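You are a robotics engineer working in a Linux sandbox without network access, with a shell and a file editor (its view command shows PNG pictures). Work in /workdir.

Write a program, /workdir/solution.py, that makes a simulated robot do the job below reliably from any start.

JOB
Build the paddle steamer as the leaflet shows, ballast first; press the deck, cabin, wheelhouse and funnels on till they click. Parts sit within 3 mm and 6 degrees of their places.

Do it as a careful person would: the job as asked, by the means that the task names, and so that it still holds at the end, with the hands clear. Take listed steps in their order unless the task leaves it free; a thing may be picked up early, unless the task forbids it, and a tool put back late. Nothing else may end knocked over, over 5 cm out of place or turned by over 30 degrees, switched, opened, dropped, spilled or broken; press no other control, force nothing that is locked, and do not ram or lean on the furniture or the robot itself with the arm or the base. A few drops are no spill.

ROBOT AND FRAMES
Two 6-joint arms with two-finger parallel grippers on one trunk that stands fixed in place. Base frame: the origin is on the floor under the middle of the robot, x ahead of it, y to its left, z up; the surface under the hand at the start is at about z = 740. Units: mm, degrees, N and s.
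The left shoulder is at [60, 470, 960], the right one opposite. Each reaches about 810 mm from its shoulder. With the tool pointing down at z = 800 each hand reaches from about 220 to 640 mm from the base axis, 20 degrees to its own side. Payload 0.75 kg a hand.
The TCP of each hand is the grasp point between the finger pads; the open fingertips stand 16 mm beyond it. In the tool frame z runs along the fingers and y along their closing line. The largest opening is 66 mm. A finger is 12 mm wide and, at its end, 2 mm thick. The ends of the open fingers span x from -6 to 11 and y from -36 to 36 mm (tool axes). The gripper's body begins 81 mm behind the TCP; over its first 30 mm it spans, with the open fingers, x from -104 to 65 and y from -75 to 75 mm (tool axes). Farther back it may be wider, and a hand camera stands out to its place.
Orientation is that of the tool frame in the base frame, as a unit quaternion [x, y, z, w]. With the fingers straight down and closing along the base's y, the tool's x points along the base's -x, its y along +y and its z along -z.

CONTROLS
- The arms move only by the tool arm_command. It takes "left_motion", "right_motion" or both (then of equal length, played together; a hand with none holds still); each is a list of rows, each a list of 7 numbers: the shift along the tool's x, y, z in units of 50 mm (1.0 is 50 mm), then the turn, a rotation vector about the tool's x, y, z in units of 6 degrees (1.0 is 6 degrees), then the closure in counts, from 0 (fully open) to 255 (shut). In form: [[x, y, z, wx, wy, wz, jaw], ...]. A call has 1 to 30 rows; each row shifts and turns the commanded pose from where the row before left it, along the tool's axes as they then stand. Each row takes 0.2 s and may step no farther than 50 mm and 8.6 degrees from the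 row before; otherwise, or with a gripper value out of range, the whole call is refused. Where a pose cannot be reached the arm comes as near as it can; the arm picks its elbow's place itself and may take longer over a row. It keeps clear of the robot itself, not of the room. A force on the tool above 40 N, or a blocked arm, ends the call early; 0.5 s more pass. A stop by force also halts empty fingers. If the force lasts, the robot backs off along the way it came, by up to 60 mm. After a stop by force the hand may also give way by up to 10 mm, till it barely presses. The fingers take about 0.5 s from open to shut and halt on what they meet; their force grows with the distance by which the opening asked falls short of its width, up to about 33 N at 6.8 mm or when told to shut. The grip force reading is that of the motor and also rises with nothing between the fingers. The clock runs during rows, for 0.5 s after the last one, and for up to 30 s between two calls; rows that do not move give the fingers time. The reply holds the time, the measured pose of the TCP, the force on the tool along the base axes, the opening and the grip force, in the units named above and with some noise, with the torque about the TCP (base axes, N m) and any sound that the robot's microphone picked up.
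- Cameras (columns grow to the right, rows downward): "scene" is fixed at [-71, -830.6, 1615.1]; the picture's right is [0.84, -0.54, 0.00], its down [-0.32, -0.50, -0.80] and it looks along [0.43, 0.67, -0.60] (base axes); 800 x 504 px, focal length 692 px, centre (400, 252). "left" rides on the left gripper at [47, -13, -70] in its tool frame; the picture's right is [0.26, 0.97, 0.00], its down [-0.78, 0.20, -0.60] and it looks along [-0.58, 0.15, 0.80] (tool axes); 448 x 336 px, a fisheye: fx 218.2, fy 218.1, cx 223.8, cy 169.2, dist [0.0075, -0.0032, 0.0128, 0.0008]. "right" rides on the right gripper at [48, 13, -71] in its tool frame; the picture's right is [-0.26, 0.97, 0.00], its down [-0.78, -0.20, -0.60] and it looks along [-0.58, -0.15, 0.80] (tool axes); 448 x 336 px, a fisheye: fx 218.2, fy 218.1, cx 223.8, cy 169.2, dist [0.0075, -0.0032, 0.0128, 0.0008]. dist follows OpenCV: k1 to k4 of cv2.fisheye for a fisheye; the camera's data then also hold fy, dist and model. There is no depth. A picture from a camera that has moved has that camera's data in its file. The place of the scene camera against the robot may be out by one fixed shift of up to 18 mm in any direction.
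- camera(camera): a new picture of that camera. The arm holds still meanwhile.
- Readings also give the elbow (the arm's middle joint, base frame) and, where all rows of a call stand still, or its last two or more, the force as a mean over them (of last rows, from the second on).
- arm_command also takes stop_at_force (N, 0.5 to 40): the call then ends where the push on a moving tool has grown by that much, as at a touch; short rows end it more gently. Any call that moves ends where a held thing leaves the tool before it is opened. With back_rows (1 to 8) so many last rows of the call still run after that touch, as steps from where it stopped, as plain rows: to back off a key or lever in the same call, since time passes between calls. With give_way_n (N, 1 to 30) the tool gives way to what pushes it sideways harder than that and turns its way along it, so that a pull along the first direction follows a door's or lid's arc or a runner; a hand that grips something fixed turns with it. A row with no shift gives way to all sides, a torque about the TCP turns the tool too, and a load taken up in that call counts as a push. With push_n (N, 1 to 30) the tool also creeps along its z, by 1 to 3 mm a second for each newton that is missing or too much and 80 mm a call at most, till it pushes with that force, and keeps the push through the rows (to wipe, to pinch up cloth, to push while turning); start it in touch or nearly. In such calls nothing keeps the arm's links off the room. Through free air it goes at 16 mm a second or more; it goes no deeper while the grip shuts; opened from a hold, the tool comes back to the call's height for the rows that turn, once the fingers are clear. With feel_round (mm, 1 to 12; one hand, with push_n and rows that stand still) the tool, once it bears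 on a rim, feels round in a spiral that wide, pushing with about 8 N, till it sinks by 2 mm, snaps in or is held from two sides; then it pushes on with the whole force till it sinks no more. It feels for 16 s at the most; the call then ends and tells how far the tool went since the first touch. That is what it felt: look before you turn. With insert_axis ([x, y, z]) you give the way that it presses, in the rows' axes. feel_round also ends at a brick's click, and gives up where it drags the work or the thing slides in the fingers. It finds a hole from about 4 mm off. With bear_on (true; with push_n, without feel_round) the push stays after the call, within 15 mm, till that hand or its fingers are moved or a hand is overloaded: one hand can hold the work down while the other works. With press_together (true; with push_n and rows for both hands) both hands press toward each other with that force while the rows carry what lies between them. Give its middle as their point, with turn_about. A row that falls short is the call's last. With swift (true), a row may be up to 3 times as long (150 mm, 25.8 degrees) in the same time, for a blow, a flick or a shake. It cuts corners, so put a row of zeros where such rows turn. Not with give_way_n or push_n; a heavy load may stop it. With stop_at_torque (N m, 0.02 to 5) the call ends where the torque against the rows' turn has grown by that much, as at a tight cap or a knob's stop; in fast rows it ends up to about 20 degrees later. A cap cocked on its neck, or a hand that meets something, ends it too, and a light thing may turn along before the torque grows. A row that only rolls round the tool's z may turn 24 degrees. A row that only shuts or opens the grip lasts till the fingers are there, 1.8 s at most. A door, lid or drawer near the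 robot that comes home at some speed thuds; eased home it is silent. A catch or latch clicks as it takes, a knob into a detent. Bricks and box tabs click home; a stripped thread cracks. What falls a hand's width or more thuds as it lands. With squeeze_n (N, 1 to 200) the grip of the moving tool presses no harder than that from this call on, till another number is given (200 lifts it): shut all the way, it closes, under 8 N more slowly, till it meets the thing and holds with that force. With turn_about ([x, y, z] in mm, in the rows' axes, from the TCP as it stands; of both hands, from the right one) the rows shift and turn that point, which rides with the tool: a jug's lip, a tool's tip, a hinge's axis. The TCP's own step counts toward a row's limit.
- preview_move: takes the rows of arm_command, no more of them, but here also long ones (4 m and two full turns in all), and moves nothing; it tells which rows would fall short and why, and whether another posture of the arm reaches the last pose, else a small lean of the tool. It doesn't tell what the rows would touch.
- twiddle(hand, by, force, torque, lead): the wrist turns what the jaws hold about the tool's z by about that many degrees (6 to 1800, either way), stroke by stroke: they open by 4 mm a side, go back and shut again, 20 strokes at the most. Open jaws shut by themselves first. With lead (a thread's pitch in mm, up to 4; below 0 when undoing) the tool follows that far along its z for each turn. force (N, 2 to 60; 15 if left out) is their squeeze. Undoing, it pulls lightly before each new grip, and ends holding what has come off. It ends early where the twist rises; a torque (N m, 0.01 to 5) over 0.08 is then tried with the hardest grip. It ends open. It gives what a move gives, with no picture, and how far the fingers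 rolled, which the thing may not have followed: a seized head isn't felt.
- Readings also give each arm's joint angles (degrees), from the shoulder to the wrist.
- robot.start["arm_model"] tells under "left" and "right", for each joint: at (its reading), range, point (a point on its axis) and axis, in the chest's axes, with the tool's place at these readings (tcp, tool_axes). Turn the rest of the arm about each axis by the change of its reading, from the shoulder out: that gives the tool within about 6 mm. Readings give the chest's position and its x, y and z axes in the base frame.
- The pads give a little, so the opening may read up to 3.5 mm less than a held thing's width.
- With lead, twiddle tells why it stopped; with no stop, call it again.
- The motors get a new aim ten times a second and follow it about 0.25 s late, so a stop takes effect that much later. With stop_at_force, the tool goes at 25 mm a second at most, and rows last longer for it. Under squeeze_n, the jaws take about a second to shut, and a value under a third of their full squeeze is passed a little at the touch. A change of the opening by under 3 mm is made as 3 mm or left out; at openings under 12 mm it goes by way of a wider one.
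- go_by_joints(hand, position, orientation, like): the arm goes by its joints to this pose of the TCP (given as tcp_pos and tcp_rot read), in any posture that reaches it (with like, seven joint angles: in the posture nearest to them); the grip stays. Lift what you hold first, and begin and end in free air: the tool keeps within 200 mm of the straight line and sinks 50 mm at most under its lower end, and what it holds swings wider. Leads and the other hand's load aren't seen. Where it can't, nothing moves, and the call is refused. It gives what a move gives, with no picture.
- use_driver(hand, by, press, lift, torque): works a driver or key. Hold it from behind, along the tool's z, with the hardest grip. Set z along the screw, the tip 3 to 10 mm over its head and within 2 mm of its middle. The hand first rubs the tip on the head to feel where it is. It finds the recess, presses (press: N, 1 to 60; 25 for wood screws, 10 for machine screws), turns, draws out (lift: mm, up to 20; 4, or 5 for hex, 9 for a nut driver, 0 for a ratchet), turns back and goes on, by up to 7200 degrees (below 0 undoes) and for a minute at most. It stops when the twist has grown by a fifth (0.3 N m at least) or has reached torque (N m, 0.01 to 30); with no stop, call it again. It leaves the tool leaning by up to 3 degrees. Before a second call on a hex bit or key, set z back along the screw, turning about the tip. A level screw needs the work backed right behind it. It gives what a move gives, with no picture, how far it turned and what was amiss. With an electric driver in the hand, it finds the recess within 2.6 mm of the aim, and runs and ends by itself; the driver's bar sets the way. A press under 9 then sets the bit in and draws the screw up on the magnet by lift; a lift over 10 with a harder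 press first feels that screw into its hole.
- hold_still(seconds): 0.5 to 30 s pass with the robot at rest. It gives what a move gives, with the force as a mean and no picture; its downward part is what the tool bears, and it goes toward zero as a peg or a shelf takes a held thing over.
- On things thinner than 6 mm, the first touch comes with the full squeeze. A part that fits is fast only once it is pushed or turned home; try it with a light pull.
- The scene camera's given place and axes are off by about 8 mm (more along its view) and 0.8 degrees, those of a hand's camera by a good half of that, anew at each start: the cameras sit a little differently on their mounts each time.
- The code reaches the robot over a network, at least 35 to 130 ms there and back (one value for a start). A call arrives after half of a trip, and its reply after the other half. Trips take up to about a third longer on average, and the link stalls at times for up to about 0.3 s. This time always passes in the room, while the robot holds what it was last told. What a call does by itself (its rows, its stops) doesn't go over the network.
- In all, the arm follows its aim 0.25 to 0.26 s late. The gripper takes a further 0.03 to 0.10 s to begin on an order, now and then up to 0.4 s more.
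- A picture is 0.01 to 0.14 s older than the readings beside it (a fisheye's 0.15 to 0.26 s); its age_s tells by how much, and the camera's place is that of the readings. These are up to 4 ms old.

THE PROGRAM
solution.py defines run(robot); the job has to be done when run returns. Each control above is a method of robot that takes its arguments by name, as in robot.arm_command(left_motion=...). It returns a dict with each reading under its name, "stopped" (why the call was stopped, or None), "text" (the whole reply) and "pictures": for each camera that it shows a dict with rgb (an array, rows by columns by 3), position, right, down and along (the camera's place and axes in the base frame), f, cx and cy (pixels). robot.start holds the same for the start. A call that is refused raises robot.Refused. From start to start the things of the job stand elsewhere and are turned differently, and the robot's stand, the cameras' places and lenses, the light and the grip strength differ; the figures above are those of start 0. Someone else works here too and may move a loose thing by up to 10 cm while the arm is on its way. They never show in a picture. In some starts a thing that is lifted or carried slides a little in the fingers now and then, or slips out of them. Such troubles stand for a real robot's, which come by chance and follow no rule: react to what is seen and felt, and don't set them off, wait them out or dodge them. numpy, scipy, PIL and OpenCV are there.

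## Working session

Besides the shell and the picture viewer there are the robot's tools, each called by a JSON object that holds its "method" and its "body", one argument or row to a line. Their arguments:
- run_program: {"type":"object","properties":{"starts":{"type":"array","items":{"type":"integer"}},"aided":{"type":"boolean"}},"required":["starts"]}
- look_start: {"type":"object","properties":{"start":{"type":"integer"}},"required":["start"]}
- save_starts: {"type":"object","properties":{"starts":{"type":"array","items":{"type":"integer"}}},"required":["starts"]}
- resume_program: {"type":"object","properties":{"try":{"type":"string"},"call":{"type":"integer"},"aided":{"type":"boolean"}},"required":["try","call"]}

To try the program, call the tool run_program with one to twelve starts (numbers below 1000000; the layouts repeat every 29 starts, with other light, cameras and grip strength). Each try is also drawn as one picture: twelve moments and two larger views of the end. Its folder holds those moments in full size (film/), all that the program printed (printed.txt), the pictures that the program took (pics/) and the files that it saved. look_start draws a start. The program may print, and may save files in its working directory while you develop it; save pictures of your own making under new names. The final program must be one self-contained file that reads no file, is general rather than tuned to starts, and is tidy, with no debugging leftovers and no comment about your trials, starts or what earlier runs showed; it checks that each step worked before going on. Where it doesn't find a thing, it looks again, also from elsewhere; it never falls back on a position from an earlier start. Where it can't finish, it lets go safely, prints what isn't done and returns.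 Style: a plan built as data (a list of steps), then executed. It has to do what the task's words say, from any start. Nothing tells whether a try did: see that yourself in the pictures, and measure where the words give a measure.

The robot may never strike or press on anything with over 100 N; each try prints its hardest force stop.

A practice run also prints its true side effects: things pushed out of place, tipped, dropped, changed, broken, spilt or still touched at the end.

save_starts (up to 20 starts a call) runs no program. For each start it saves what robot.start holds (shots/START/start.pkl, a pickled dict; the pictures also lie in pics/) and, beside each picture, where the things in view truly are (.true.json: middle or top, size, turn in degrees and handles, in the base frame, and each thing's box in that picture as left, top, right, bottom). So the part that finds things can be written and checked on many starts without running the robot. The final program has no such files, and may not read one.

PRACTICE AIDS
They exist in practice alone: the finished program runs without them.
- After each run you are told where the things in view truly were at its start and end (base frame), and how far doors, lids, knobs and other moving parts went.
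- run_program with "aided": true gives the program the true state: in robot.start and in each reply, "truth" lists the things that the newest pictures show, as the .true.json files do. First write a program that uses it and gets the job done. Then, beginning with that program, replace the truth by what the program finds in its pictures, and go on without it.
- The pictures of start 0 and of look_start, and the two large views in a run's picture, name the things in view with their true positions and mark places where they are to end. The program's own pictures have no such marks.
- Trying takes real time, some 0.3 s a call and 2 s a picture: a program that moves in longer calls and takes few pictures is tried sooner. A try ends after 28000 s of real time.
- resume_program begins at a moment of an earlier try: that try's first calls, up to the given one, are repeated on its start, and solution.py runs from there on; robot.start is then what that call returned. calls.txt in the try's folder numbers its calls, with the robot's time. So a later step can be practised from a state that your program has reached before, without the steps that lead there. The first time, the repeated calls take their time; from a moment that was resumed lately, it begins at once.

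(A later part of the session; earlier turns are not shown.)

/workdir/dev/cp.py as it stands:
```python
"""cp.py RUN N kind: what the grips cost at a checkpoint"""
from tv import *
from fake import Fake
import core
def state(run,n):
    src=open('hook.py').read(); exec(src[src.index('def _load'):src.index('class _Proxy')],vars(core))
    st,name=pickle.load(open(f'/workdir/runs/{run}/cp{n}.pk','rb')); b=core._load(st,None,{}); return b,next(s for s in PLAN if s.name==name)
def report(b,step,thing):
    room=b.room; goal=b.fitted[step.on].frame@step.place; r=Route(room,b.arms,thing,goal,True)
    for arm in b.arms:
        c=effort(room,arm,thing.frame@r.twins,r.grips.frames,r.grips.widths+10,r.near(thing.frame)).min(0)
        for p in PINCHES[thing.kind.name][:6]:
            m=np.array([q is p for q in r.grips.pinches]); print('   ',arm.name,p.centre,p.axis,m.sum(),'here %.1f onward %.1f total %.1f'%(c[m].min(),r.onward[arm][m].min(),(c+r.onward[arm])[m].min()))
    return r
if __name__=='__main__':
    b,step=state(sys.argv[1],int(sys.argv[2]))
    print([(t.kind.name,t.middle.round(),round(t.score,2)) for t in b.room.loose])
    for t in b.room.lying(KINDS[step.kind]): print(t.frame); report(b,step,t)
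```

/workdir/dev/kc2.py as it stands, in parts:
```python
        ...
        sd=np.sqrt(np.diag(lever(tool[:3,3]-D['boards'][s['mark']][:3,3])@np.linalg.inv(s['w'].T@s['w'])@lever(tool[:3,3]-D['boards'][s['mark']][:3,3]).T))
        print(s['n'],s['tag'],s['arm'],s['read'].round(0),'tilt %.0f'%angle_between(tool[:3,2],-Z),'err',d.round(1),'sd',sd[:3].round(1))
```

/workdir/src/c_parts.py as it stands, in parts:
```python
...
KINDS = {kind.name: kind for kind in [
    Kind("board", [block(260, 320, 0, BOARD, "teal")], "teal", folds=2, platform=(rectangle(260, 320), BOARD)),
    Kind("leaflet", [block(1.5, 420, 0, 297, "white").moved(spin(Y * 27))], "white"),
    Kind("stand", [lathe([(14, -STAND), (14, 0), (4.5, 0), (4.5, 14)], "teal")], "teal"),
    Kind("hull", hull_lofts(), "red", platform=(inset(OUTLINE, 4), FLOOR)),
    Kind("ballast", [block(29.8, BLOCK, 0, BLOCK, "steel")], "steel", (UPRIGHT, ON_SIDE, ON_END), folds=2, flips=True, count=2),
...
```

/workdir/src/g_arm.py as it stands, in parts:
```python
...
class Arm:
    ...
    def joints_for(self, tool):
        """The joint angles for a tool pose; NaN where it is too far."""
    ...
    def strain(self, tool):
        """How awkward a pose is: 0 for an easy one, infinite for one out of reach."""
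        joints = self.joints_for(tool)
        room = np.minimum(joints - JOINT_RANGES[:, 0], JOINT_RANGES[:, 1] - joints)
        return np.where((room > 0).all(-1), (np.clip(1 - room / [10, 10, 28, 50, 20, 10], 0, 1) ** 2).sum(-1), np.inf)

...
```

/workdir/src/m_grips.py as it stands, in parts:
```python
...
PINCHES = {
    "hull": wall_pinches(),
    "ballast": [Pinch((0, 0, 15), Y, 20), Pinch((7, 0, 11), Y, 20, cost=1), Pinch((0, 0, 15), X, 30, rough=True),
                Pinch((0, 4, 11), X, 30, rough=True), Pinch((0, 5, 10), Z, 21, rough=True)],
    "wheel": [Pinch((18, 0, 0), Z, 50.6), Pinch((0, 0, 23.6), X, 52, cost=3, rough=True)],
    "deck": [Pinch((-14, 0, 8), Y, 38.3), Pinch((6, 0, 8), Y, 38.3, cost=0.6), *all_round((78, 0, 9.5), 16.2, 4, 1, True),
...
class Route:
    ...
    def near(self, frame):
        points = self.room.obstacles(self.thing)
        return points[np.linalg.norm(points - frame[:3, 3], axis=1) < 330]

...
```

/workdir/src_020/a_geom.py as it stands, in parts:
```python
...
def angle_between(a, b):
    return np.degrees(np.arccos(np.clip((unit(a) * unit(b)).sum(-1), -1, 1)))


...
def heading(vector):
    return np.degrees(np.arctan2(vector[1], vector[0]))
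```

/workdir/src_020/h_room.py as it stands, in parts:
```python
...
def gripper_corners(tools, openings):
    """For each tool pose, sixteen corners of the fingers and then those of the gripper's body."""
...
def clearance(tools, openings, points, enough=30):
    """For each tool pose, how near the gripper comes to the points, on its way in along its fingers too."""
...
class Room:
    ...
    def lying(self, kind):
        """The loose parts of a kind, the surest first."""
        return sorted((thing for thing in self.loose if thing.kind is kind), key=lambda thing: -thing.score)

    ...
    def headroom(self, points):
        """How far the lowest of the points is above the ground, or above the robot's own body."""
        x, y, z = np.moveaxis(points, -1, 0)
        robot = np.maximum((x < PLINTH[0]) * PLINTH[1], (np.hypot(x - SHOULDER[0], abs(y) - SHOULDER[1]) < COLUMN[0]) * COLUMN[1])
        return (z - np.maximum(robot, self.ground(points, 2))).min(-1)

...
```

```bash
cd /workdir; grep -n -A200 "== port barrel" runs/023_start30/trace.txt | grep -v "boat  q" | cut -c1-200 | head -60; echo ......; grep -A200 "== aft funnel top" runs/023_start30/trace.txt | grep -v "boat  q" | cut -c1-200
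```

```text
88:254 525s == port barrel cpu[58.26]
89-262 543s find barrel score[1.19 1.19]
90-265 550s last barrel score[1.16] moved[1.6 -0.1 0.2 0.1 0.0 0.4] cost[0.40] tilt[0.03]
91-269 556s grip barrel gap[18.50] width[20.20] miss[1.0 0.2 -0.9 0.0 0.1 -0.1] shut[-0.1 0.3 -0.0 -0.1 -0.0 0.1]
92-273 568s held barrel best[0] q[1.4 1.3 1.3 1.3 1.0 1.0] change[0.6 -0.1 0.4 -0.3 0.1 0.0] grip[] plumb[-0.0 -0.0 1.0]
94-273 568s aim port barrel off[-0.1 -3.1 30.8 -0.2 -0.3 0.6]
95-277 572s held barrel best[0] q[1.4 1.3 1.3 1.3 1.0 0.9] change[0.7 -0.1 0.4 -0.3 0.2 0.0] grip[] plumb[-0.0 -0.0 1.0]
97-277 572s aim port barrel off[0.2 -0.4 12.1 0.3 -0.4 0.0]
98-277 572s over  off[0.2 -0.4 12.1]
99-278 575s in  off[1.0 0.7 4.1] want[1.60]
100-279 592s felt  off[3.8 3.3 0.4]
101-281 595s seat  off[1.7 0.7 0.3]
103-284 598s check port barrel score[1.24] off[-0.4 -0.8 0.6 0.6 -0.5 -0.0]
104-284 598s == starboard barrel cpu[62.42]
105-289 609s find barrel score[1.17]
106-292 616s last barrel score[1.11] moved[0.1 -0.3 -0.8 0.1 0.1 -0.9] cost[0.90] tilt[5.49]
107-295 620s grip barrel gap[18.60] width[20.20] miss[0.1 -0.4 -1.0 -0.1 0.2 0.1] shut[-0.8 -0.1 -0.1 0.0 -0.2 0.1]
108-298 628s held barrel best[0] q[1.4 1.3 1.3 1.4 0.9 0.9] change[0.2 0.3 0.4 0.3 0.3 0.0] grip[] plumb[0.1 -0.0 1.0]
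110-298 628s aim starboard barrel off[-0.9 0.6 29.7 0.0 0.9 0.8]
111-302 632s held barrel best[0] q[1.4 1.3 1.3 1.3 1.1 1.1] change[0.2 0.3 0.4 0.3 0.2 0.0] grip[] plumb[0.1 -0.0 1.0]
113-302 632s aim starboard barrel off[-0.8 0.3 12.2 0.1 0.1 -0.1]
114-305 637s over  off[-2.1 1.0 12.6]
115-306 639s in  off[1.4 2.2 8.1] want[1.60]
116-307 656s felt  off[2.2 -1.1 4.2]
117-307 656s MISHAP the starboard barrel does not go home 
118-307 656s == starboard barrel cpu[67.28]
119-310 663s held barrel best[1] q[1.2 1.2 1.2 1.0 0.9 0.8] change[-0.8 0.0 2.6 -1.0 6.0 -0.1] grip[] plumb[0.1 -0.0 1.0]
121-310 663s aim starboard barrel off[-3.0 -2.8 26.3 -0.7 6.4 -0.1]
122-314 668s held barrel best[0] q[1.4 1.3 1.3 1.3 1.1 1.1] change[-0.0 -0.0 0.1 -0.1 0.5 -0.0] grip[] plumb[0.1 -0.0 1.0]
124-314 668s aim starboard barrel off[0.1 -0.1 11.3 -0.4 0.7 0.1]
125-314 668s over  off[0.1 -0.1 11.3]
126-315 670s in  off[0.5 0.2 3.1] want[1.60]
127-316 672s seat  off[1.0 1.0 0.2]
129-319 674s check starboard barrel score[1.28] off[0.5 -0.2 0.1 -0.5 -1.2 -0.1]
130-319 674s == port lifebuoy cpu[69.41]
131-324 686s find lifebuoy score[1.28 1.27]
132-327 692s last lifebuoy score[1.41] moved[1.0 -0.3 0.8 0.1 -0.5 0.2] cost[2.35] tilt[0.08]
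133-330 696s grip lifebuoy gap[28.80] width[30] miss[1.0 -0.3 -1.4 0.1 0.1 0.0] shut[-0.5 0.0 -0.0 0.0 -0.1 -0.0]
134-334 706s held lifebuoy best[0] q[1.2 1.2 1.2 1.2 0.9 0.9] change[-0.4 0.0 0.0 -0.0 -0.1 0.0] grip[] plumb[0.0 0.0 1.0]
136-334 706s aim port lifebuoy off[-2.6 -1.0 36.6 -0.0 -0.0 0.0]
137-337 709s held lifebuoy best[0] q[1.2 1.2 1.2 1.2 1.0 1.0] change[-0.4 0.0 -0.2 0.1 -0.6 -0.0] grip[] plumb[0.0 0.0 1.0]
139-337 709s aim port lifebuoy off[-0.3 0.4 22.4 -0.3 0.1 -0.1]
140-340 714s over  off[0.3 -1.5 21.0]
141-341 716s in  off[0.7 -0.2 9.2] want[11.20]
142-342 717s seat  off[0.6 -0.5 1.7]
144-345 721s check port lifebuoy score[1.24] off[0.2 -1.1 0.6 -0.8 1.1 0.1]
145-345 721s == starboard lifebuoy cpu[71.77]
146-350 732s find lifebuoy score[1.39]
147-353 739s last lifebuoy score[1.39] moved[-0.8 -0.5 0.0 -0.3 0.5 -0.1] cost[2.31] tilt[0.41]
148-356 743s grip lifebuoy gap[28.10] width[30] miss[0.1 -0.5 -0.6 0.0 0.1 0.2] shut[-0.4 -0.4 -0.3 0.2 -0.1 -0.0]
149-359 750s held lifebuoy best[0] q[1.2 1.1 1.1 1.1 0.9 0.9] change[-0.1 0.0 -0.1 0.1 -0.4 0.0] grip[] plumb[0.0 0.0 1.0]
151-359 750s aim starboard lifebuoy off[-3.5 -1.0 37.3 -0.8 -0.0 0.5]
152-365 757s held lifebuoy best[0] q[1.2 1.2 1.2 1.2 1.0 1.0] change[-0.2 0.1 -0.1 0.1 -0.3 0.0] grip[] plumb[0.0 0.0 1.0]
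154-365 757s aim starboard lifebuoy off[-1.0 -1.0 21.9 0.1 0.5 -0.1]
155-368 762s over  off[0.2 -0.3 21.5]
156-369 764s in  off[1.2 0.5 11.8] want[11.20]
157-370 766s seat  off[0.2 0.3 1.3]
159-373 769s check starboard lifebuoy score[1.18] off[0.5 1.1 0.3 -0.7 0.7 0.0]
160-373 769s == cabin cpu[74.35]
161-381 790s find cabin score[1.71]
......
617 1234s == aft funnel top cpu[112.80]
622 1245s find funnel top score[1.21 1.16]
625 1256s last funnel top score[1.09] moved[0.6 0.2 -1.1 -1.6 -0.9 0.0] cost[1.23] tilt[19.94]
628 1259s grip funnel top gap[20.10] width[22] miss[0.4 -0.2 -0.1 -0.0 0.2 0.1] shut[-0.1 -0.1 -0.1 0.0 0.0 0.0]
630 1267s   ! stopped in row 24 (right hand): the held thing left the tool; the commanded pose is now the measured one ['heard: thud'] 
630 1267s MISHAP the right arm fell short: stopped in row 24 (right hand): the held thing left the tool; the commanded pose is now the measured one 
630 1267s == aft funnel top cpu[116.53]
637 1278s find funnel top score[1.21 1.21]
643 1290s find funnel top score[1.36 1.21]
647 1300s last funnel top score[1.44] moved[-0.9 1.0 -0.1 0.0 -0.0 -0.2] cost[0.91] tilt[0.07]
650 1304s grip funnel top gap[20.00] width[22] miss[-0.2 -0.0 -1.7 -0.1 -0.1 0.1] shut[0.3 -0.4 -0.2 0.1 0.1 -0.0]
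653 1311s held funnel top best[0] q[1.5 1.4 1.4 1.4 1.2 1.2] change[0.1 -0.4 0.2 -0.2 0.1 0.0] grip[] plumb[-0.0 0.0 1.0]
653 1311s parent funnel q[0.35] moved[0.0 0.2 0.0 -1.1 0.1 -0.0]
653 1311s aim aft funnel top off[0.0 -1.1 32.1 1.6 0.3 0.1]
656 1314s held funnel top best[0] q[1.5 1.4 1.4 1.4 1.2 1.2] change[0.2 -0.4 0.1 -0.1 0.3 -0.0] grip[] plumb[-0.0 0.0 1.0]
656 1314s parent funnel q[0.26] moved[-0.0 0.3 0.0 -1.0 -0.1 -0.0]
656 1314s aim aft funnel top off[1.1 -0.0 15.4 -0.1 -0.1 -0.0]
658 1317s over  off[-0.2 -0.3 16.3]
659 1319s in  off[-0.1 0.6 4.8] want[5.40]
660 1321s seat  off[0.2 -0.1 -0.6]
663 1324s parent funnel q[0.39] moved[0.1 -0.0 -0.0 -0.1 0.2 -0.0]
663 1324s check aft funnel top score[1.41] off[0.2 1.0 -1.1 1.0 0.2 -0.1]
663 1324s == fore funnel top cpu[120.27]
668 1333s find funnel top score[1.40]
672 1343s last funnel top score[1.37] moved[3.7 3.4 0.5 0.5 -0.0 -0.8] cost[10.25] tilt[45.04]
675 1347s grip funnel top gap[20.00] width[22] miss[-0.5 0.3 -0.2 -0.0 0.2 -0.2] shut[-0.1 -0.3 0.0 0.1 -0.0 0.0]
679 1358s held funnel top best[0] q[1.5 1.4 1.4 1.4 1.2 1.2] change[0.2 -0.4 0.1 -0.3 -1.3 -0.2] grip[] plumb[0.7 -0.0 0.7]
679 1358s parent funnel q[0.17] moved[0.1 0.1 0.0 -0.5 0.6 -0.0]
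679 1358s aim fore funnel top off[-4.6 -1.4 32.2 -0.1 -1.6 -0.0]
682 1361s held funnel top best[0] q[1.4 1.4 1.4 1.4 1.1 1.1] change[0.2 -0.3 -0.1 -0.3 -0.3 -0.2] grip[] plumb[0.7 -0.0 0.7]
682 1361s parent funnel q[0.35] moved[-0.1 0.0 0.0 -0.1 -0.1 0.0]
682 1361s aim fore funnel top off[1.4 0.2 14.9 0.3 1.2 0.3]
685 1366s over  off[-0.5 -0.8 13.2]
686 1368s in  off[0.5 0.1 5.4] want[5.40]
687 1369s seat  off[0.5 1.1 5.0]
687 1369s MISHAP the fore funnel top does not go home 
687 1369s == fore funnel top cpu[123.33]
689 1373s held funnel top best[0] q[1.4 1.3 1.3 1.3 1.1 1.1] change[0.2 -0.3 0.1 -0.3 -1.2 -0.2] grip[] plumb[0.7 -0.0 0.7]
689 1373s parent funnel q[0.15] moved[-0.1 -0.0 0.0 0.1 -0.4 0.0]
689 1373s aim fore funnel top off[-1.2 -0.8 34.1 -0.6 -0.8 0.1]
695 1380s held funnel top best[0] q[1.4 1.4 1.4 1.4 1.1 1.1] change[0.2 -0.4 -0.1 -0.4 -0.4 -0.2] grip[] plumb[0.7 -0.0 0.7]
695 1380s parent funnel q[0.36] moved[-0.1 0.0 0.0 0.0 -0.1 0.0]
695 1380s aim fore funnel top off[0.6 0.1 14.4 0.6 0.3 -0.2]
696 1382s over  off[0.4 0.4 14.7]
697 1384s in  off[-0.8 -0.8 6.5] want[5.40]
698 1386s seat  off[-0.2 0.3 0.1]
701 1389s parent funnel q[0.35] moved[-0.2 -0.0 0.0 0.2 -0.8 -0.0]
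701 1389s check fore funnel top score[1.28] off[-0.4 0.6 -0.7 -0.5 -0.2 -0.2]
701 1389s == pennant cpu[125.96]
706 1400s find pennant score[1.49]
709 1405s last pennant score[1.55] moved[0.5 0.1 0.7 -0.0 -0.0 -0.2] cost[0.45] tilt[0.04]
713 1411s grip pennant gap[11.50] width[12] miss[0.8 0.4 -2.0 0.2 0.2 -0.1] shut[-0.2 0.0 -0.0 0.0 -0.0 -0.1]
716 1417s held pennant best[0] q[1.5 1.4 1.4 1.4 1.2 1.2] change[-0.3 0.1 -0.5 0.0 0.7 0.2] grip[] plumb[0.0 -0.0 1.0]
716 1417s parent mast q[0.72] moved[0.2 0.1 0.0 0.2 0.2 0.0]
716 1417s aim pennant off[0.2 3.4 49.3 -0.0 -0.0 0.3]
722 1424s held pennant best[0] q[1.5 1.4 1.4 1.4 1.2 1.2] change[-0.3 0.1 -0.5 0.1 0.7 0.2] grip[] plumb[0.0 -0.0 1.0]
722 1424s parent mast q[0.72] moved[0.0 0.2 0.0 0.1 -0.0 -0.0]
722 1424s aim pennant off[-1.0 -1.3 31.5 -0.4 0.1 -0.1]
723 1426s over  off[0.0 0.1 31.5]
724 1428s in  off[0.2 1.0 21.7] want[20.70]
725 1431s seat  off[0.5 1.3 0.9]
728 1433s parent mast q[0.68] moved[0.2 0.2 -0.0 -0.1 0.4 0.0]
728 1433s check pennant score[1.33] off[-0.3 0.6 1.1 1.2 -0.4 -0.0]
736 1447s check paddle wheel score[1.42] off[-0.2 -0.6 0.0 0.1 0.2 0.2]
736 1447s check port barrel score[1.30] off[-0.5 -0.4 0.9 0.2 0.2 -0.1]
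736 1447s check starboard barrel score[1.35] off[-0.5 0.3 1.2 0.6 0.3 0.0]
736 1447s check port lifebuoy score[0.89] off[0.0 -1.3 0.9 0.4 -0.1 0.1]
736 1447s check starboard lifebuoy score[0.83] off[1.1 0.3 0.8 0.6 -0.1 0.0]
736 1447s check mast score[1.44] off[0.2 1.5 0.5 0.9 -0.1 -0.1]
736 1447s parent funnel q[0.51] moved[0.5 0.3 0.0 -0.8 0.5 -0.0]
736 1447s check aft funnel top score[1.33] off[-0.7 -0.2 0.4 1.9 -0.4 0.5]
736 1447s parent funnel q[0.39] moved[0.2 0.1 0.0 -0.6 0.8 -0.0]
736 1447s check fore funnel top score[1.27] off[-0.5 -0.5 0.1 1.3 -1.5 -0.2]
736 1447s parent mast q[0.59] moved[0.1 -0.0 0.0 0.2 0.2 -0.0]
736 1447s check pennant score[1.47] off[-0.4 0.8 1.5 -1.2 -0.0 0.7]
```

View /workdir/runs/023_start30/film.png

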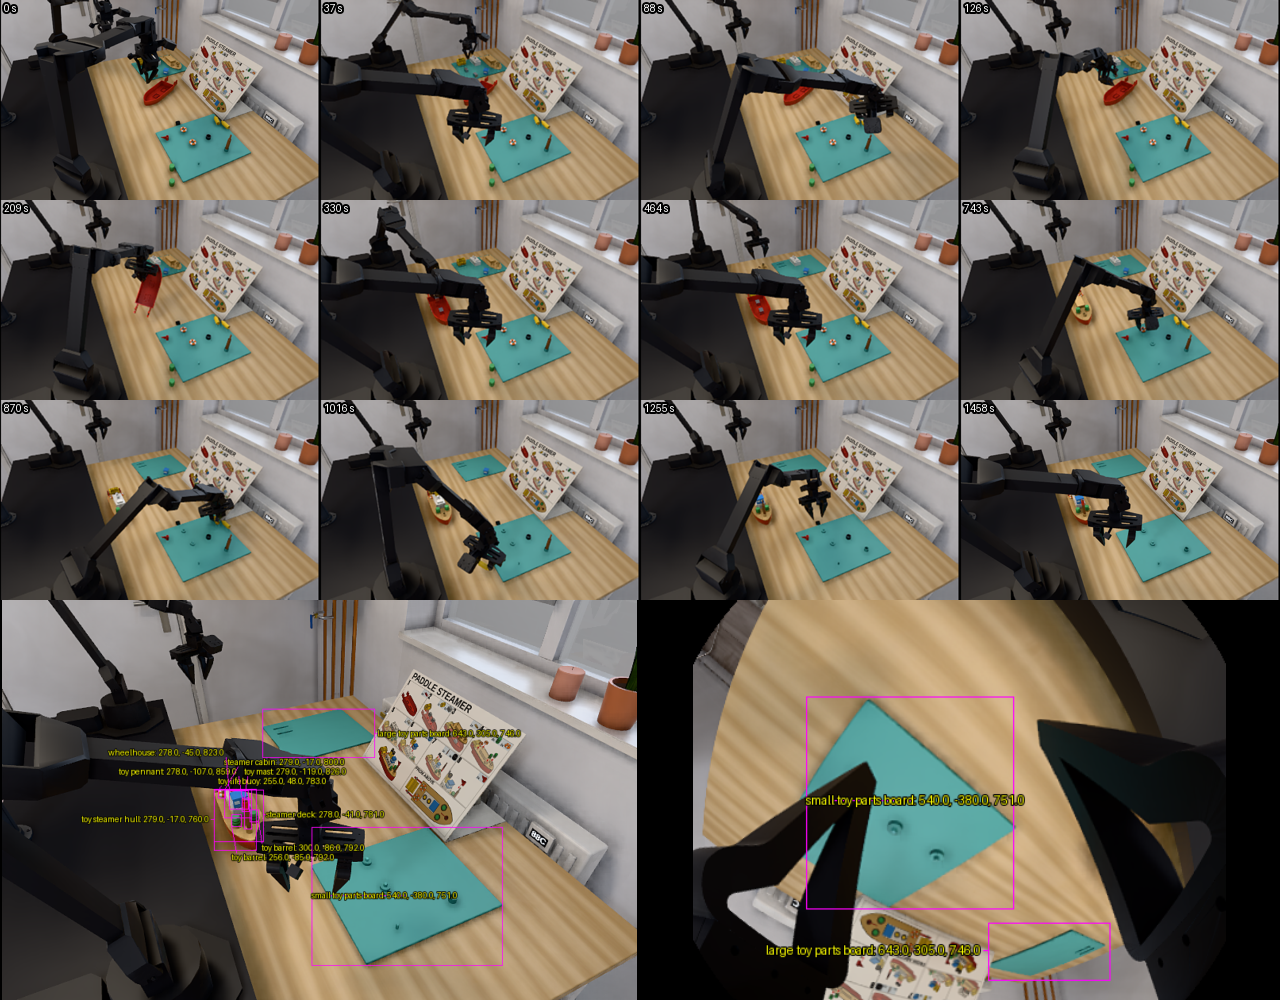

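```bash
cd /workdir/dev; export OMP_NUM_THREADS=1 OPENBLAS_NUM_THREADS=1; cat tr.py; python tr.py 023_start30 top 700-740; python tr.py 023_start52 pennant 740-770
```

```text
"""tr.py RUN word [a-b]: truth of things over time"""
from tv import *
run,word=sys.argv[1:3]; a,b=map(int,sys.argv[3].split('-')) if len(sys.argv)>3 else (0,9999); last=None
for e in entries(run):
    if e[0]=='call' and a<=e[1]<=b and e[4].get('truth'):
        T=[(t['name'][-8:],[round(x) for x in t['centre']],round(t['yaw']),t.get('tilt')) for t in e[4]['truth'] if word in t['name'] and 'centre' in t]
        if T and T!=last: print(e[1],round(e[4].get('time',0)),e[2],*T); last=T
700 1389 arm_command ('nnel top', [279, -13, 852], -47, 0) ('nnel top', [279, 15, 852], -120, 0)
725 1431 arm_command ('nnel top', [279, -13, 852], -47, 0) ('nnel top', [279, 14, 852], -120, 0)
726 1432 arm_command ('nnel top', [279, -13, 852], -47, 0) ('nnel top', [279, 15, 852], -120, 0)
740 1463 arm_command (' pennant', [410, -441, 781], 74, 0)
741 1470 arm_command (' pennant', [311, -147, 888], -63, 1)
742 1472 arm_command (' pennant', [273, -107, 903], -89, 1)
745 1475 arm_command (' pennant', [275, -107, 887], -90, 0)
746 1477 arm_command (' pennant', [275, -108, 887], -90, 1)
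747 1478 arm_command (' pennant', [274, -108, 887], -90, 1)
748 1480 arm_command (' pennant', [273, -109, 887], -90, 1)
750 1482 arm_command (' pennant', [274, -108, 888], -90, 1)
752 1485 arm_command (' pennant', [275, -108, 878], -90, 0)
753 1488 arm_command (' pennant', [274, -108, 859], -89, 0)
```

```bash
cd /workdir/dev; export OMP_NUM_THREADS=1 OPENBLAS_NUM_THREADS=1; python tr.py 023_start35 pennant | head -20; grep -A100 "== pennant" ../runs/023_start35/trace.txt | grep -v "boat  q" | cut -c1-200 | head -40; ls ../runs/023_start35/cp*
```

```text
1 1 go_by_joints (' pennant', [219, -200, 751], -177, 0)
701 1359 arm_command (' pennant', [219, -200, 751], -176, 0)
702 1361 arm_command (' pennant', [219, -200, 781], -176, 0)
703 1368 arm_command (' pennant', [238, -156, 891], 24, 14)
704 1372 arm_command (' pennant', [282, -104, 907], -90, 0)
707 1376 arm_command (' pennant', [282, -104, 887], -90, 1)
708 1377 arm_command (' pennant', [282, -105, 887], -90, 1)
709 1378 arm_command (' pennant', [282, -106, 887], -90, 0)
711 1380 arm_command (' pennant', [282, -104, 887], -90, 1)
712 1382 arm_command (' pennant', [282, -105, 879], -90, 0)
713 1384 arm_command (' pennant', [282, -105, 859], -90, 1)
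714 1386 arm_command (' pennant', [282, -104, 859], -90, 0)
676 1314s == pennant cpu[99.18]
681 1324s find pennant score[1.17]
681 1324s MISHAP the pennant cannot be gripped where it lies 
681 1324s == pennant cpu[100.48]
687 1334s find pennant score[1.26]
687 1334s MISHAP the pennant cannot be gripped where it lies 
687 1334s == pennant cpu[101.78]
693 1344s find pennant score[1.26]
697 1354s last pennant score[1.49] moved[-0.6 -0.3 0.8 -0.1 0.2 0.3] cost[3.68] tilt[7.59]
701 1359s grip pennant gap[11.30] width[12] miss[0.8 1.3 -0.5 -0.1 -0.0 0.3] shut[-0.3 -1.4 -0.1 0.4 -0.1 -0.2]
705 1372s held pennant best[0] q[1.5 1.5 1.4 1.4 1.2 1.2] change[0.4 0.1 -0.1 0.1 0.1 0.2] grip[] plumb[0.1 -0.0 1.0]
705 1372s parent mast q[0.78] moved[-0.2 0.2 0.0 0.1 -0.7 -0.0]
705 1372s aim pennant off[-0.1 1.0 50.1 -0.2 0.7 -0.3]
710 1378s held pennant best[0] q[1.5 1.4 1.4 1.4 1.2 1.2] change[0.4 0.1 -0.2 0.1 0.2 0.2] grip[] plumb[0.1 -0.0 1.0]
710 1378s parent mast q[0.76] moved[0.1 0.2 0.0 0.3 -0.2 -0.0]
710 1378s aim pennant off[-0.4 -0.7 30.0 -0.2 0.0 0.5]
711 1380s over  off[0.4 0.3 29.8]
712 1382s in  off[-0.2 -0.4 21.5] want[20.70]
713 1384s seat  off[-0.2 -0.1 1.4]
716 1388s parent mast q[0.61] moved[0.1 0.3 0.0 -0.0 -0.3 -0.0]
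716 1388s check pennant score[1.37] off[0.1 0.8 2.1 -0.6 -0.0 0.4]
724 1401s check paddle wheel score[1.19] off[0.2 -0.4 -0.3 -0.0 -0.5 0.3]
724 1401s check port barrel score[1.28] off[-0.3 0.2 0.8 0.8 -0.2 -0.0]
724 1401s check starboard barrel score[1.24] off[-0.4 -0.6 1.1 -0.1 0.5 -0.1]
724 1401s check port lifebuoy score[0.87] off[-0.2 0.4 0.6 0.5 0.2 0.1]
724 1401s check starboard lifebuoy score[1.03] off[-0.2 0.6 0.9 0.2 0.9 -0.1]
724 1401s check mast score[1.44] off[-0.2 1.2 0.9 0.6 0.0 0.0]
724 1401s parent funnel q[0.53] moved[-0.4 0.3 0.0 -1.0 -0.7 0.0]
724 1401s check aft funnel top score[1.27] off[0.5 -1.2 0.1 1.0 0.0 0.1]
724 1401s parent funnel q[0.49] moved[-0.3 0.1 0.0 -0.7 -1.0 -0.0]
724 1401s check fore funnel top score[1.13] off[1.0 -1.1 0.1 0.4 0.5 -0.0]
724 1401s parent mast q[0.72] moved[-0.3 0.3 -0.0 -0.6 -0.5 0.0]
724 1401s check pennant score[1.47] off[0.3 -0.8 1.3 -1.0 0.3 0.5]
../runs/023_start35/cp105.pk
../runs/023_start35/cp110.pk
../runs/023_start35/cp139.pk
../runs/023_start35/cp165.pk
../runs/023_start35/cp191.pk
../runs/023_start35/cp213.pk
../runs/023_start35/cp252.pk
../runs/023_start35/cp280.pk
../runs/023_start35/cp306.pk
../runs/023_start35/cp335.pk
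../runs/023_start35/cp364.pk
../runs/023_start35/cp400.pk
../runs/023_start35/cp424.pk
../runs/023_start35/cp446.pk
../runs/023_start35/cp478.pk
../runs/023_start35/cp500.pk
../runs/023_start35/cp522.pk
../runs/023_start35/cp551.pk
../runs/023_start35/cp588.pk
../runs/023_start35/cp616.pk
../runs/023_start35/cp646.pk
../runs/023_start35/cp676.pk
../runs/023_start35/cp681.pk
../runs/023_start35/cp687.pk
../runs/023_start35/cp79.pk
```

```bash
cd /workdir/dev; export OMP_NUM_THREADS=1 OPENBLAS_NUM_THREADS=1; cat > q2.py <<'EOF'
from cp import *
np.set_printoptions(precision=2,suppress=True,linewidth=200)
for n in (676,681,687):
    b,step=state('023_start35',n); room=b.room
    t=room.lying(KINDS['pennant'])[0]; print(n, t.frame[:3,3], heading(t.frame[:3,0]), t.frame[2,:3])
    r=report(b,step,t)
    arm=b.arms[1]
    g=r.grips; m=np.array([q is PINCHES['pennant'][0] for q in g.pinches])
    tools=t.frame@g.frames[m]; tilt=angle_between(tools[:,:3,2],-Z)
    for k in np.flatnonzero(tilt<50):
        T=tools[k]; c=gripper_corners(T[None],22)
        print('   tilt %.0f'%tilt[k], T[:3,0].round(1), 'strain %.1f'%arm.strain(T), arm.joints_for(T).round(), 'tips %.1f body %.1f'%(room.headroom(c[:,:16])[0],room.headroom(c[:,16:])[0]), 'clear %.1f'%clearance(T[None],22,r.near(t.frame))[0], 'onward %.1f'%r.onward[arm][m][k])
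EOF
python q2.py
```

```text
676 [ 208.53 -201.55  740.15] -179.04339313388476 [-0.    0.01  1.  ]
    left (0, 0, 13) [0. 1. 0.] 96 here inf onward 1.9 total inf
    left (0, 0, 10.9) [0. 0. 1.] 96 here inf onward 14.8 total inf
    left (0, 0, 14) [ 0.83 -0.56  0.  ] 51 here inf onward 6.5 total inf
    left (0, 0, 14) [0.83 0.56 0.  ] 36 here inf onward 6.7 total inf
    right (0, 0, 13) [0. 1. 0.] 96 here 1.8 onward 0.4 total 3.0
    right (0, 0, 10.9) [0. 0. 1.] 96 here inf onward 13.3 total inf
    right (0, 0, 14) [ 0.83 -0.56  0.  ] 51 here inf onward 4.9 total inf
    right (0, 0, 14) [0.83 0.56 0.  ] 36 here inf onward 5.2 total inf
   tilt 0 [1. 0. 0.] strain 0.0 [  62.   19.  131.   -0.   30. -119.] tips -35.9 body -5.4 clear 7.9 onward 0.4
   tilt 8 [1.  0.  0.1] strain 0.1 [  66.   18.  133.  -16.   26. -100.] tips -54.5 body -20.2 clear 18.1 onward 0.6
   tilt 15 [1.  0.  0.3] strain 0.2 [ 71.  19. 135. -35.  25. -78.] tips -58.7 body -36.3 clear 28.1 onward 1.3
   tilt 23 [0.9 0.  0.4] strain 0.1 [ 76.  20. 137. -53.  28. -56.] tips -63.6 body -53.5 clear 30.0 onward 2.4
   tilt 30 [0.9 0.  0.5] strain 0.0 [ 81.  22. 138. -66.  33. -39.] tips -69.1 body -71.5 clear 30.0 onward 3.3
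   tilt 38 [0.8 0.  0.6] strain 0.0 [ 86.  25. 138. -73.  39. -27.] tips -75.0 body -89.8 clear 30.0 onward 3.7
   tilt 45 [0.7 0.  0.7] strain 0.0 [ 91.  29. 138. -77.  46. -18.] tips -92.6 body -108.3 clear 30.0 onward 8.2
   tilt 45 [ 0.7  0.  -0.7] strain 0.0 [  43.   39.  107.   29.   73. -157.] tips 6.0 body 16.2 clear 2.3 onward 4.0
   tilt 37 [ 0.8  0.  -0.6] strain 0.0 [  45.   35.  112.   27.   65. -155.] tips 6.1 body 29.2 clear 2.3 onward 3.6
   tilt 30 [ 0.9  0.  -0.5] strain 0.0 [  47.   31.  116.   25.   58. -152.] tips 6.3 body 23.5 clear 2.3 onward 3.3
   tilt 22 [ 0.9  0.  -0.4] strain 0.0 [  50.   27.  120.   22.   50. -147.] tips 6.5 body 28.8 clear 2.3 onward 2.5
   tilt 15 [ 1.   0.  -0.3] strain 0.0 [  54.   24.  124.   17.   43. -141.] tips 7.0 body 19.3 clear 2.3 onward 1.3
   tilt 7 [ 1.   0.  -0.1] strain 0.0 [  57.   21.  127.   10.   36. -132.] tips 7.5 body 7.9 clear 2.3 onward 0.7
   tilt 0 [-1. -0. -0.] strain 0.0 [ 61.  20. 130.  -0.  31.  60.] tips 8.1 body -24.2 clear 2.3 onward 0.4
   tilt 7 [-1.  -0.   0.1] strain 0.0 [ 56.  22. 127.  10.  37.  47.] tips 7.5 body -15.8 clear 2.3 onward 0.7
   tilt 15 [-1.  -0.   0.3] strain 0.0 [ 53.  24. 123.  17.  43.  38.] tips 7.0 body -8.9 clear 2.3 onward 1.3
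   tilt 22 [-0.9 -0.   0.4] strain 0.0 [ 49.  28. 119.  21.  51.  32.] tips 6.6 body -3.4 clear 2.3 onward 2.5
   tilt 30 [-0.9 -0.   0.5] strain 0.0 [ 47.  32. 115.  25.  58.  28.] tips 6.3 body 38.9 clear 2.3 onward 3.3
   tilt 37 [-0.8 -0.   0.6] strain 0.0 [ 44.  36. 111.  27.  65.  25.] tips 6.1 body 20.5 clear 2.3 onward 3.7
   tilt 45 [-0.7 -0.   0.7] strain 0.0 [ 42.  40. 106.  29.  73.  23.] tips 6.1 body 2.0 clear 2.3 onward inf
   tilt 45 [-0.7 -0.  -0.7] strain 0.0 [ 90.  28. 138. -78.  46. 160.] tips -75.1 body -94.1 clear 30.0 onward 4.0
   tilt 38 [-0.8 -0.  -0.6] strain 0.0 [ 85.  24. 138. -73.  39. 152.] tips -69.7 body -81.0 clear 30.0 onward 3.6
   tilt 30 [-0.9 -0.  -0.5] strain 0.0 [ 80.  21. 138. -66.  33. 139.] tips -64.7 body -68.3 clear 24.1 onward 3.3
   tilt 23 [-0.9 -0.  -0.4] strain 0.1 [ 75.  19. 137. -53.  28. 122.] tips -60.2 body -56.0 clear 8.7 onward 2.4
   tilt 15 [-1.  -0.  -0.3] strain 0.1 [ 70.  18. 135. -35.  25. 101.] tips -56.4 body -44.4 clear 5.5 onward 1.3
   tilt 8 [-1.  -0.  -0.1] strain 0.1 [ 65.  19. 133. -16.  27.  78.] tips -39.5 body -33.7 clear 5.5 onward 0.6
681 [ 208.39 -200.95  740.24] -176.62278908521688 [ 0. -0.  1.]
    left (0, 0, 13) [0. 1. 0.] 96 here inf onward 1.9 total inf
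    left (0, 0, 10.9) [0. 0. 1.] 96 here inf onward 14.8 total inf
    left (0, 0, 14) [ 0.83 -0.56  0.  ] 51 here inf onward 6.5 total inf
    left (0, 0, 14) [0.83 0.56 0.  ] 36 here inf onward 6.7 total inf
    right (0, 0, 13) [0. 1. 0.] 96 here inf onward 0.4 total inf
    right (0, 0, 10.9) [0. 0. 1.] 96 here inf onward 13.3 total inf
    right (0, 0, 14) [ 0.83 -0.56  0.  ] 51 here inf onward 4.9 total inf
    right (0, 0, 14) [0.83 0.56 0.  ] 36 here inf onward 5.2 total inf
   tilt 0 [ 1.   0.1 -0. ] strain 0.0 [  62.   19.  131.    0.   30. -122.] tips -50.6 body -4.6 clear 11.0 onward 0.4
   tilt 7 [1.  0.1 0.1] strain 0.1 [  66.   18.  134.  -15.   25. -103.] tips -54.1 body -19.4 clear 21.3 onward 0.6
   tilt 15 [1.  0.1 0.3] strain 0.2 [ 71.  18. 136. -36.  24. -80.] tips -58.4 body -35.5 clear 30.0 onward 1.3
   tilt 22 [0.9 0.1 0.4] strain 0.1 [ 76.  19. 138. -55.  26. -56.] tips -63.2 body -52.7 clear 30.0 onward 2.4
   tilt 30 [0.9 0.1 0.5] strain 0.0 [ 81.  22. 139. -69.  31. -38.] tips -68.7 body -70.6 clear 30.0 onward 3.3
   tilt 37 [0.8 0.  0.6] strain 0.0 [ 86.  25. 139. -77.  38. -26.] tips -89.0 body -89.0 clear 30.0 onward 3.7
   tilt 45 [0.7 0.  0.7] strain 0.0 [ 91.  29. 139. -81.  46. -17.] tips -92.3 body -107.5 clear 30.0 onward 8.2
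   tilt 45 [ 0.7  0.  -0.7] strain 0.0 [  43.   40.  106.   28.   74. -158.] tips 6.2 body -3.6 clear -1.1 onward 4.0
   tilt 38 [ 0.8  0.  -0.6] strain 0.0 [  45.   35.  111.   26.   66. -156.] tips 6.2 body 10.4 clear -1.0 onward 3.6
   tilt 30 [ 0.9  0.1 -0.5] strain 0.0 [  48.   31.  115.   24.   59. -153.] tips 6.4 body 23.8 clear -1.0 onward 3.3
   tilt 23 [ 0.9  0.1 -0.4] strain 0.0 [  50.   27.  120.   21.   51. -149.] tips 6.7 body 29.4 clear -1.0 onward 2.5
   tilt 15 [ 1.   0.1 -0.3] strain 0.0 [  54.   24.  124.   17.   44. -143.] tips 7.1 body 20.0 clear -0.9 onward 1.3
   tilt 8 [ 1.   0.1 -0.1] strain 0.0 [  57.   21.  127.   10.   36. -135.] tips 7.6 body 8.6 clear 0.5 onward 0.7
   tilt 0 [-1.  -0.1  0. ] strain 0.0 [ 60.  20. 130.   0.  30.  57.] tips -35.5 body -23.7 clear -0.8 onward 0.4
   tilt 8 [-1.  -0.1  0.1] strain 0.0 [ 56.  22. 126.  10.  37.  45.] tips 7.6 body -15.4 clear -0.8 onward 0.7
   tilt 15 [-1.  -0.1  0.3] strain 0.0 [ 53.  25. 123.  17.  44.  36.] tips 7.1 body -8.4 clear -0.9 onward 1.3
   tilt 23 [-0.9 -0.1  0.4] strain 0.0 [ 50.  28. 119.  21.  51.  31.] tips 6.7 body -3.0 clear -1.0 onward 2.5
   tilt 30 [-0.9 -0.1  0.5] strain 0.0 [ 47.  32. 114.  24.  59.  27.] tips 6.4 body 38.9 clear -1.0 onward 3.3
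   tilt 38 [-0.8 -0.   0.6] strain 0.0 [ 45.  36. 110.  26.  66.  24.] tips 6.3 body 20.5 clear -1.0 onward 3.7
   tilt 45 [-0.7 -0.   0.7] strain 0.0 [ 43.  41. 105.  28.  74.  22.] tips 6.2 body 2.0 clear -1.1 onward inf
   tilt 45 [-0.7 -0.  -0.7] strain 0.1 [ 89.  28. 139. -81.  45. 162.] tips -74.7 body -93.5 clear 30.0 onward 4.0
   tilt 37 [-0.8 -0.  -0.6] strain 0.0 [ 85.  24. 139. -77.  38. 153.] tips -69.3 body -80.5 clear 30.0 onward 3.6
   tilt 30 [-0.9 -0.1 -0.5] strain 0.0 [ 80.  21. 139. -69.  31. 140.] tips -64.3 body -67.7 clear 26.1 onward 3.3
   tilt 22 [-0.9 -0.1 -0.4] strain 0.1 [ 75.  19. 138. -55.  26. 122.] tips -59.9 body -55.4 clear 10.2 onward 2.4
   tilt 15 [-1.  -0.1 -0.3] strain 0.2 [ 70.  18. 136. -35.  24.  98.] tips -56.0 body -43.9 clear 2.4 onward 1.3
   tilt 7 [-1.  -0.1 -0.1] strain 0.1 [ 65.  18. 133. -15.  26.  75.] tips -39.2 body -33.2 clear 2.4 onward 0.6
687 [ 207.69 -200.84  740.17] -177.10456448325047 [0. 0. 1.]
    left (0, 0, 13) [0. 1. 0.] 96 here inf onward 1.9 total inf
    left (0, 0, 10.9) [0. 0. 1.] 96 here inf onward 14.8 total inf
    left (0, 0, 14) [ 0.83 -0.56  0.  ] 51 here inf onward 6.5 total inf
    left (0, 0, 14) [0.83 0.56 0.  ] 36 here inf onward 6.7 total inf
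    right (0, 0, 13) [0. 1. 0.] 96 here inf onward 0.4 total inf
    right (0, 0, 10.9) [0. 0. 1.] 96 here inf onward 13.3 total inf
    right (0, 0, 14) [ 0.83 -0.56  0.  ] 51 here inf onward 4.9 total inf
    right (0, 0, 14) [0.83 0.56 0.  ] 36 here inf onward 5.2 total inf
   tilt 0 [ 1.   0.1 -0. ] strain 0.0 [  62.   19.  131.    0.   30. -121.] tips -50.7 body -4.7 clear 11.1 onward 0.4
   tilt 7 [1.  0.1 0.1] strain 0.1 [  66.   18.  134.  -16.   26. -103.] tips -54.2 body -19.5 clear 21.4 onward 0.6
   tilt 15 [1.  0.  0.3] strain 0.2 [ 71.  18. 136. -36.  24. -79.] tips -58.4 body -35.6 clear 30.0 onward 1.3
   tilt 22 [0.9 0.  0.4] strain 0.1 [ 76.  19. 138. -55.  27. -56.] tips -63.3 body -52.8 clear 30.0 onward 2.4
   tilt 30 [0.9 0.  0.5] strain 0.0 [ 81.  22. 139. -68.  32. -38.] tips -68.8 body -70.7 clear 30.0 onward 3.3
   tilt 37 [0.8 0.  0.6] strain 0.0 [ 86.  25. 139. -76.  38. -26.] tips -89.1 body -89.0 clear 30.0 onward 3.7
   tilt 45 [0.7 0.  0.7] strain 0.0 [ 91.  29. 139. -80.  46. -17.] tips -92.4 body -107.5 clear 30.0 onward 8.2
   tilt 45 [ 0.7  0.  -0.7] strain 0.0 [  43.   39.  107.   29.   73. -158.] tips 6.1 body -3.7 clear -0.6 onward 4.0
   tilt 38 [ 0.8  0.  -0.6] strain 0.0 [  45.   35.  111.   27.   66. -156.] tips 6.2 body 10.3 clear -0.6 onward 3.6
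   tilt 30 [ 0.9  0.  -0.5] strain 0.0 [  48.   31.  116.   24.   58. -153.] tips 6.3 body 23.7 clear -0.6 onward 3.3
   tilt 23 [ 0.9  0.  -0.4] strain 0.0 [  50.   27.  120.   21.   51. -149.] tips 6.6 body 29.3 clear -0.6 onward 2.5
   tilt 15 [ 1.   0.  -0.3] strain 0.0 [  54.   24.  124.   17.   43. -143.] tips 7.0 body 19.9 clear -0.5 onward 1.3
   tilt 8 [ 1.   0.1 -0.1] strain 0.0 [  58.   21.  127.   10.   36. -134.] tips 7.6 body 8.5 clear 0.6 onward 0.7
   tilt 0 [-1.  -0.1  0. ] strain 0.0 [ 61.  20. 130.   0.  30.  58.] tips -35.6 body -23.7 clear -0.4 onward 0.4
   tilt 8 [-1.  -0.1  0.1] strain 0.0 [ 57.  22. 127.  10.  37.  45.] tips 7.6 body -15.4 clear -0.5 onward 0.7
   tilt 15 [-1.  -0.   0.3] strain 0.0 [ 53.  25. 123.  17.  44.  37.] tips 7.1 body -8.5 clear -0.5 onward 1.3
   tilt 23 [-0.9 -0.   0.4] strain 0.0 [ 50.  28. 119.  21.  51.  31.] tips 6.7 body -3.1 clear -0.6 onward 2.5
   tilt 30 [-0.9 -0.   0.5] strain 0.0 [ 47.  32. 114.  24.  59.  27.] tips 6.4 body 0.7 clear -0.6 onward 3.3
   tilt 38 [-0.8 -0.   0.6] strain 0.0 [ 45.  36. 110.  26.  66.  24.] tips 6.2 body 20.6 clear -0.6 onward 3.7
   tilt 45 [-0.7 -0.   0.7] strain 0.0 [ 43.  41. 106.  28.  73.  22.] tips 6.2 body 2.1 clear -0.6 onward inf
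   tilt 45 [-0.7 -0.  -0.7] strain 0.1 [ 90.  28. 139. -80.  46. 162.] tips -74.8 body -93.6 clear 30.0 onward 4.0
   tilt 37 [-0.8 -0.  -0.6] strain 0.0 [ 85.  24. 139. -76.  38. 153.] tips -69.3 body -80.5 clear 30.0 onward 3.6
   tilt 30 [-0.9 -0.  -0.5] strain 0.0 [ 80.  21. 139. -68.  32. 140.] tips -64.4 body -67.8 clear 26.0 onward 3.3
   tilt 22 [-0.9 -0.  -0.4] strain 0.1 [ 75.  19. 137. -54.  27. 122.] tips -59.9 body -55.5 clear 10.1 onward 2.4
   tilt 15 [-1.  -0.  -0.3] strain 0.2 [ 70.  18. 135. -35.  24.  99.] tips -56.2 body -44.0 clear 2.8 onward 1.3
   tilt 7 [-1.  -0.1 -0.1] strain 0.1 [ 65.  18. 133. -15.  26.  76.] tips -39.2 body -33.3 clear 2.7 onward 0.6
```

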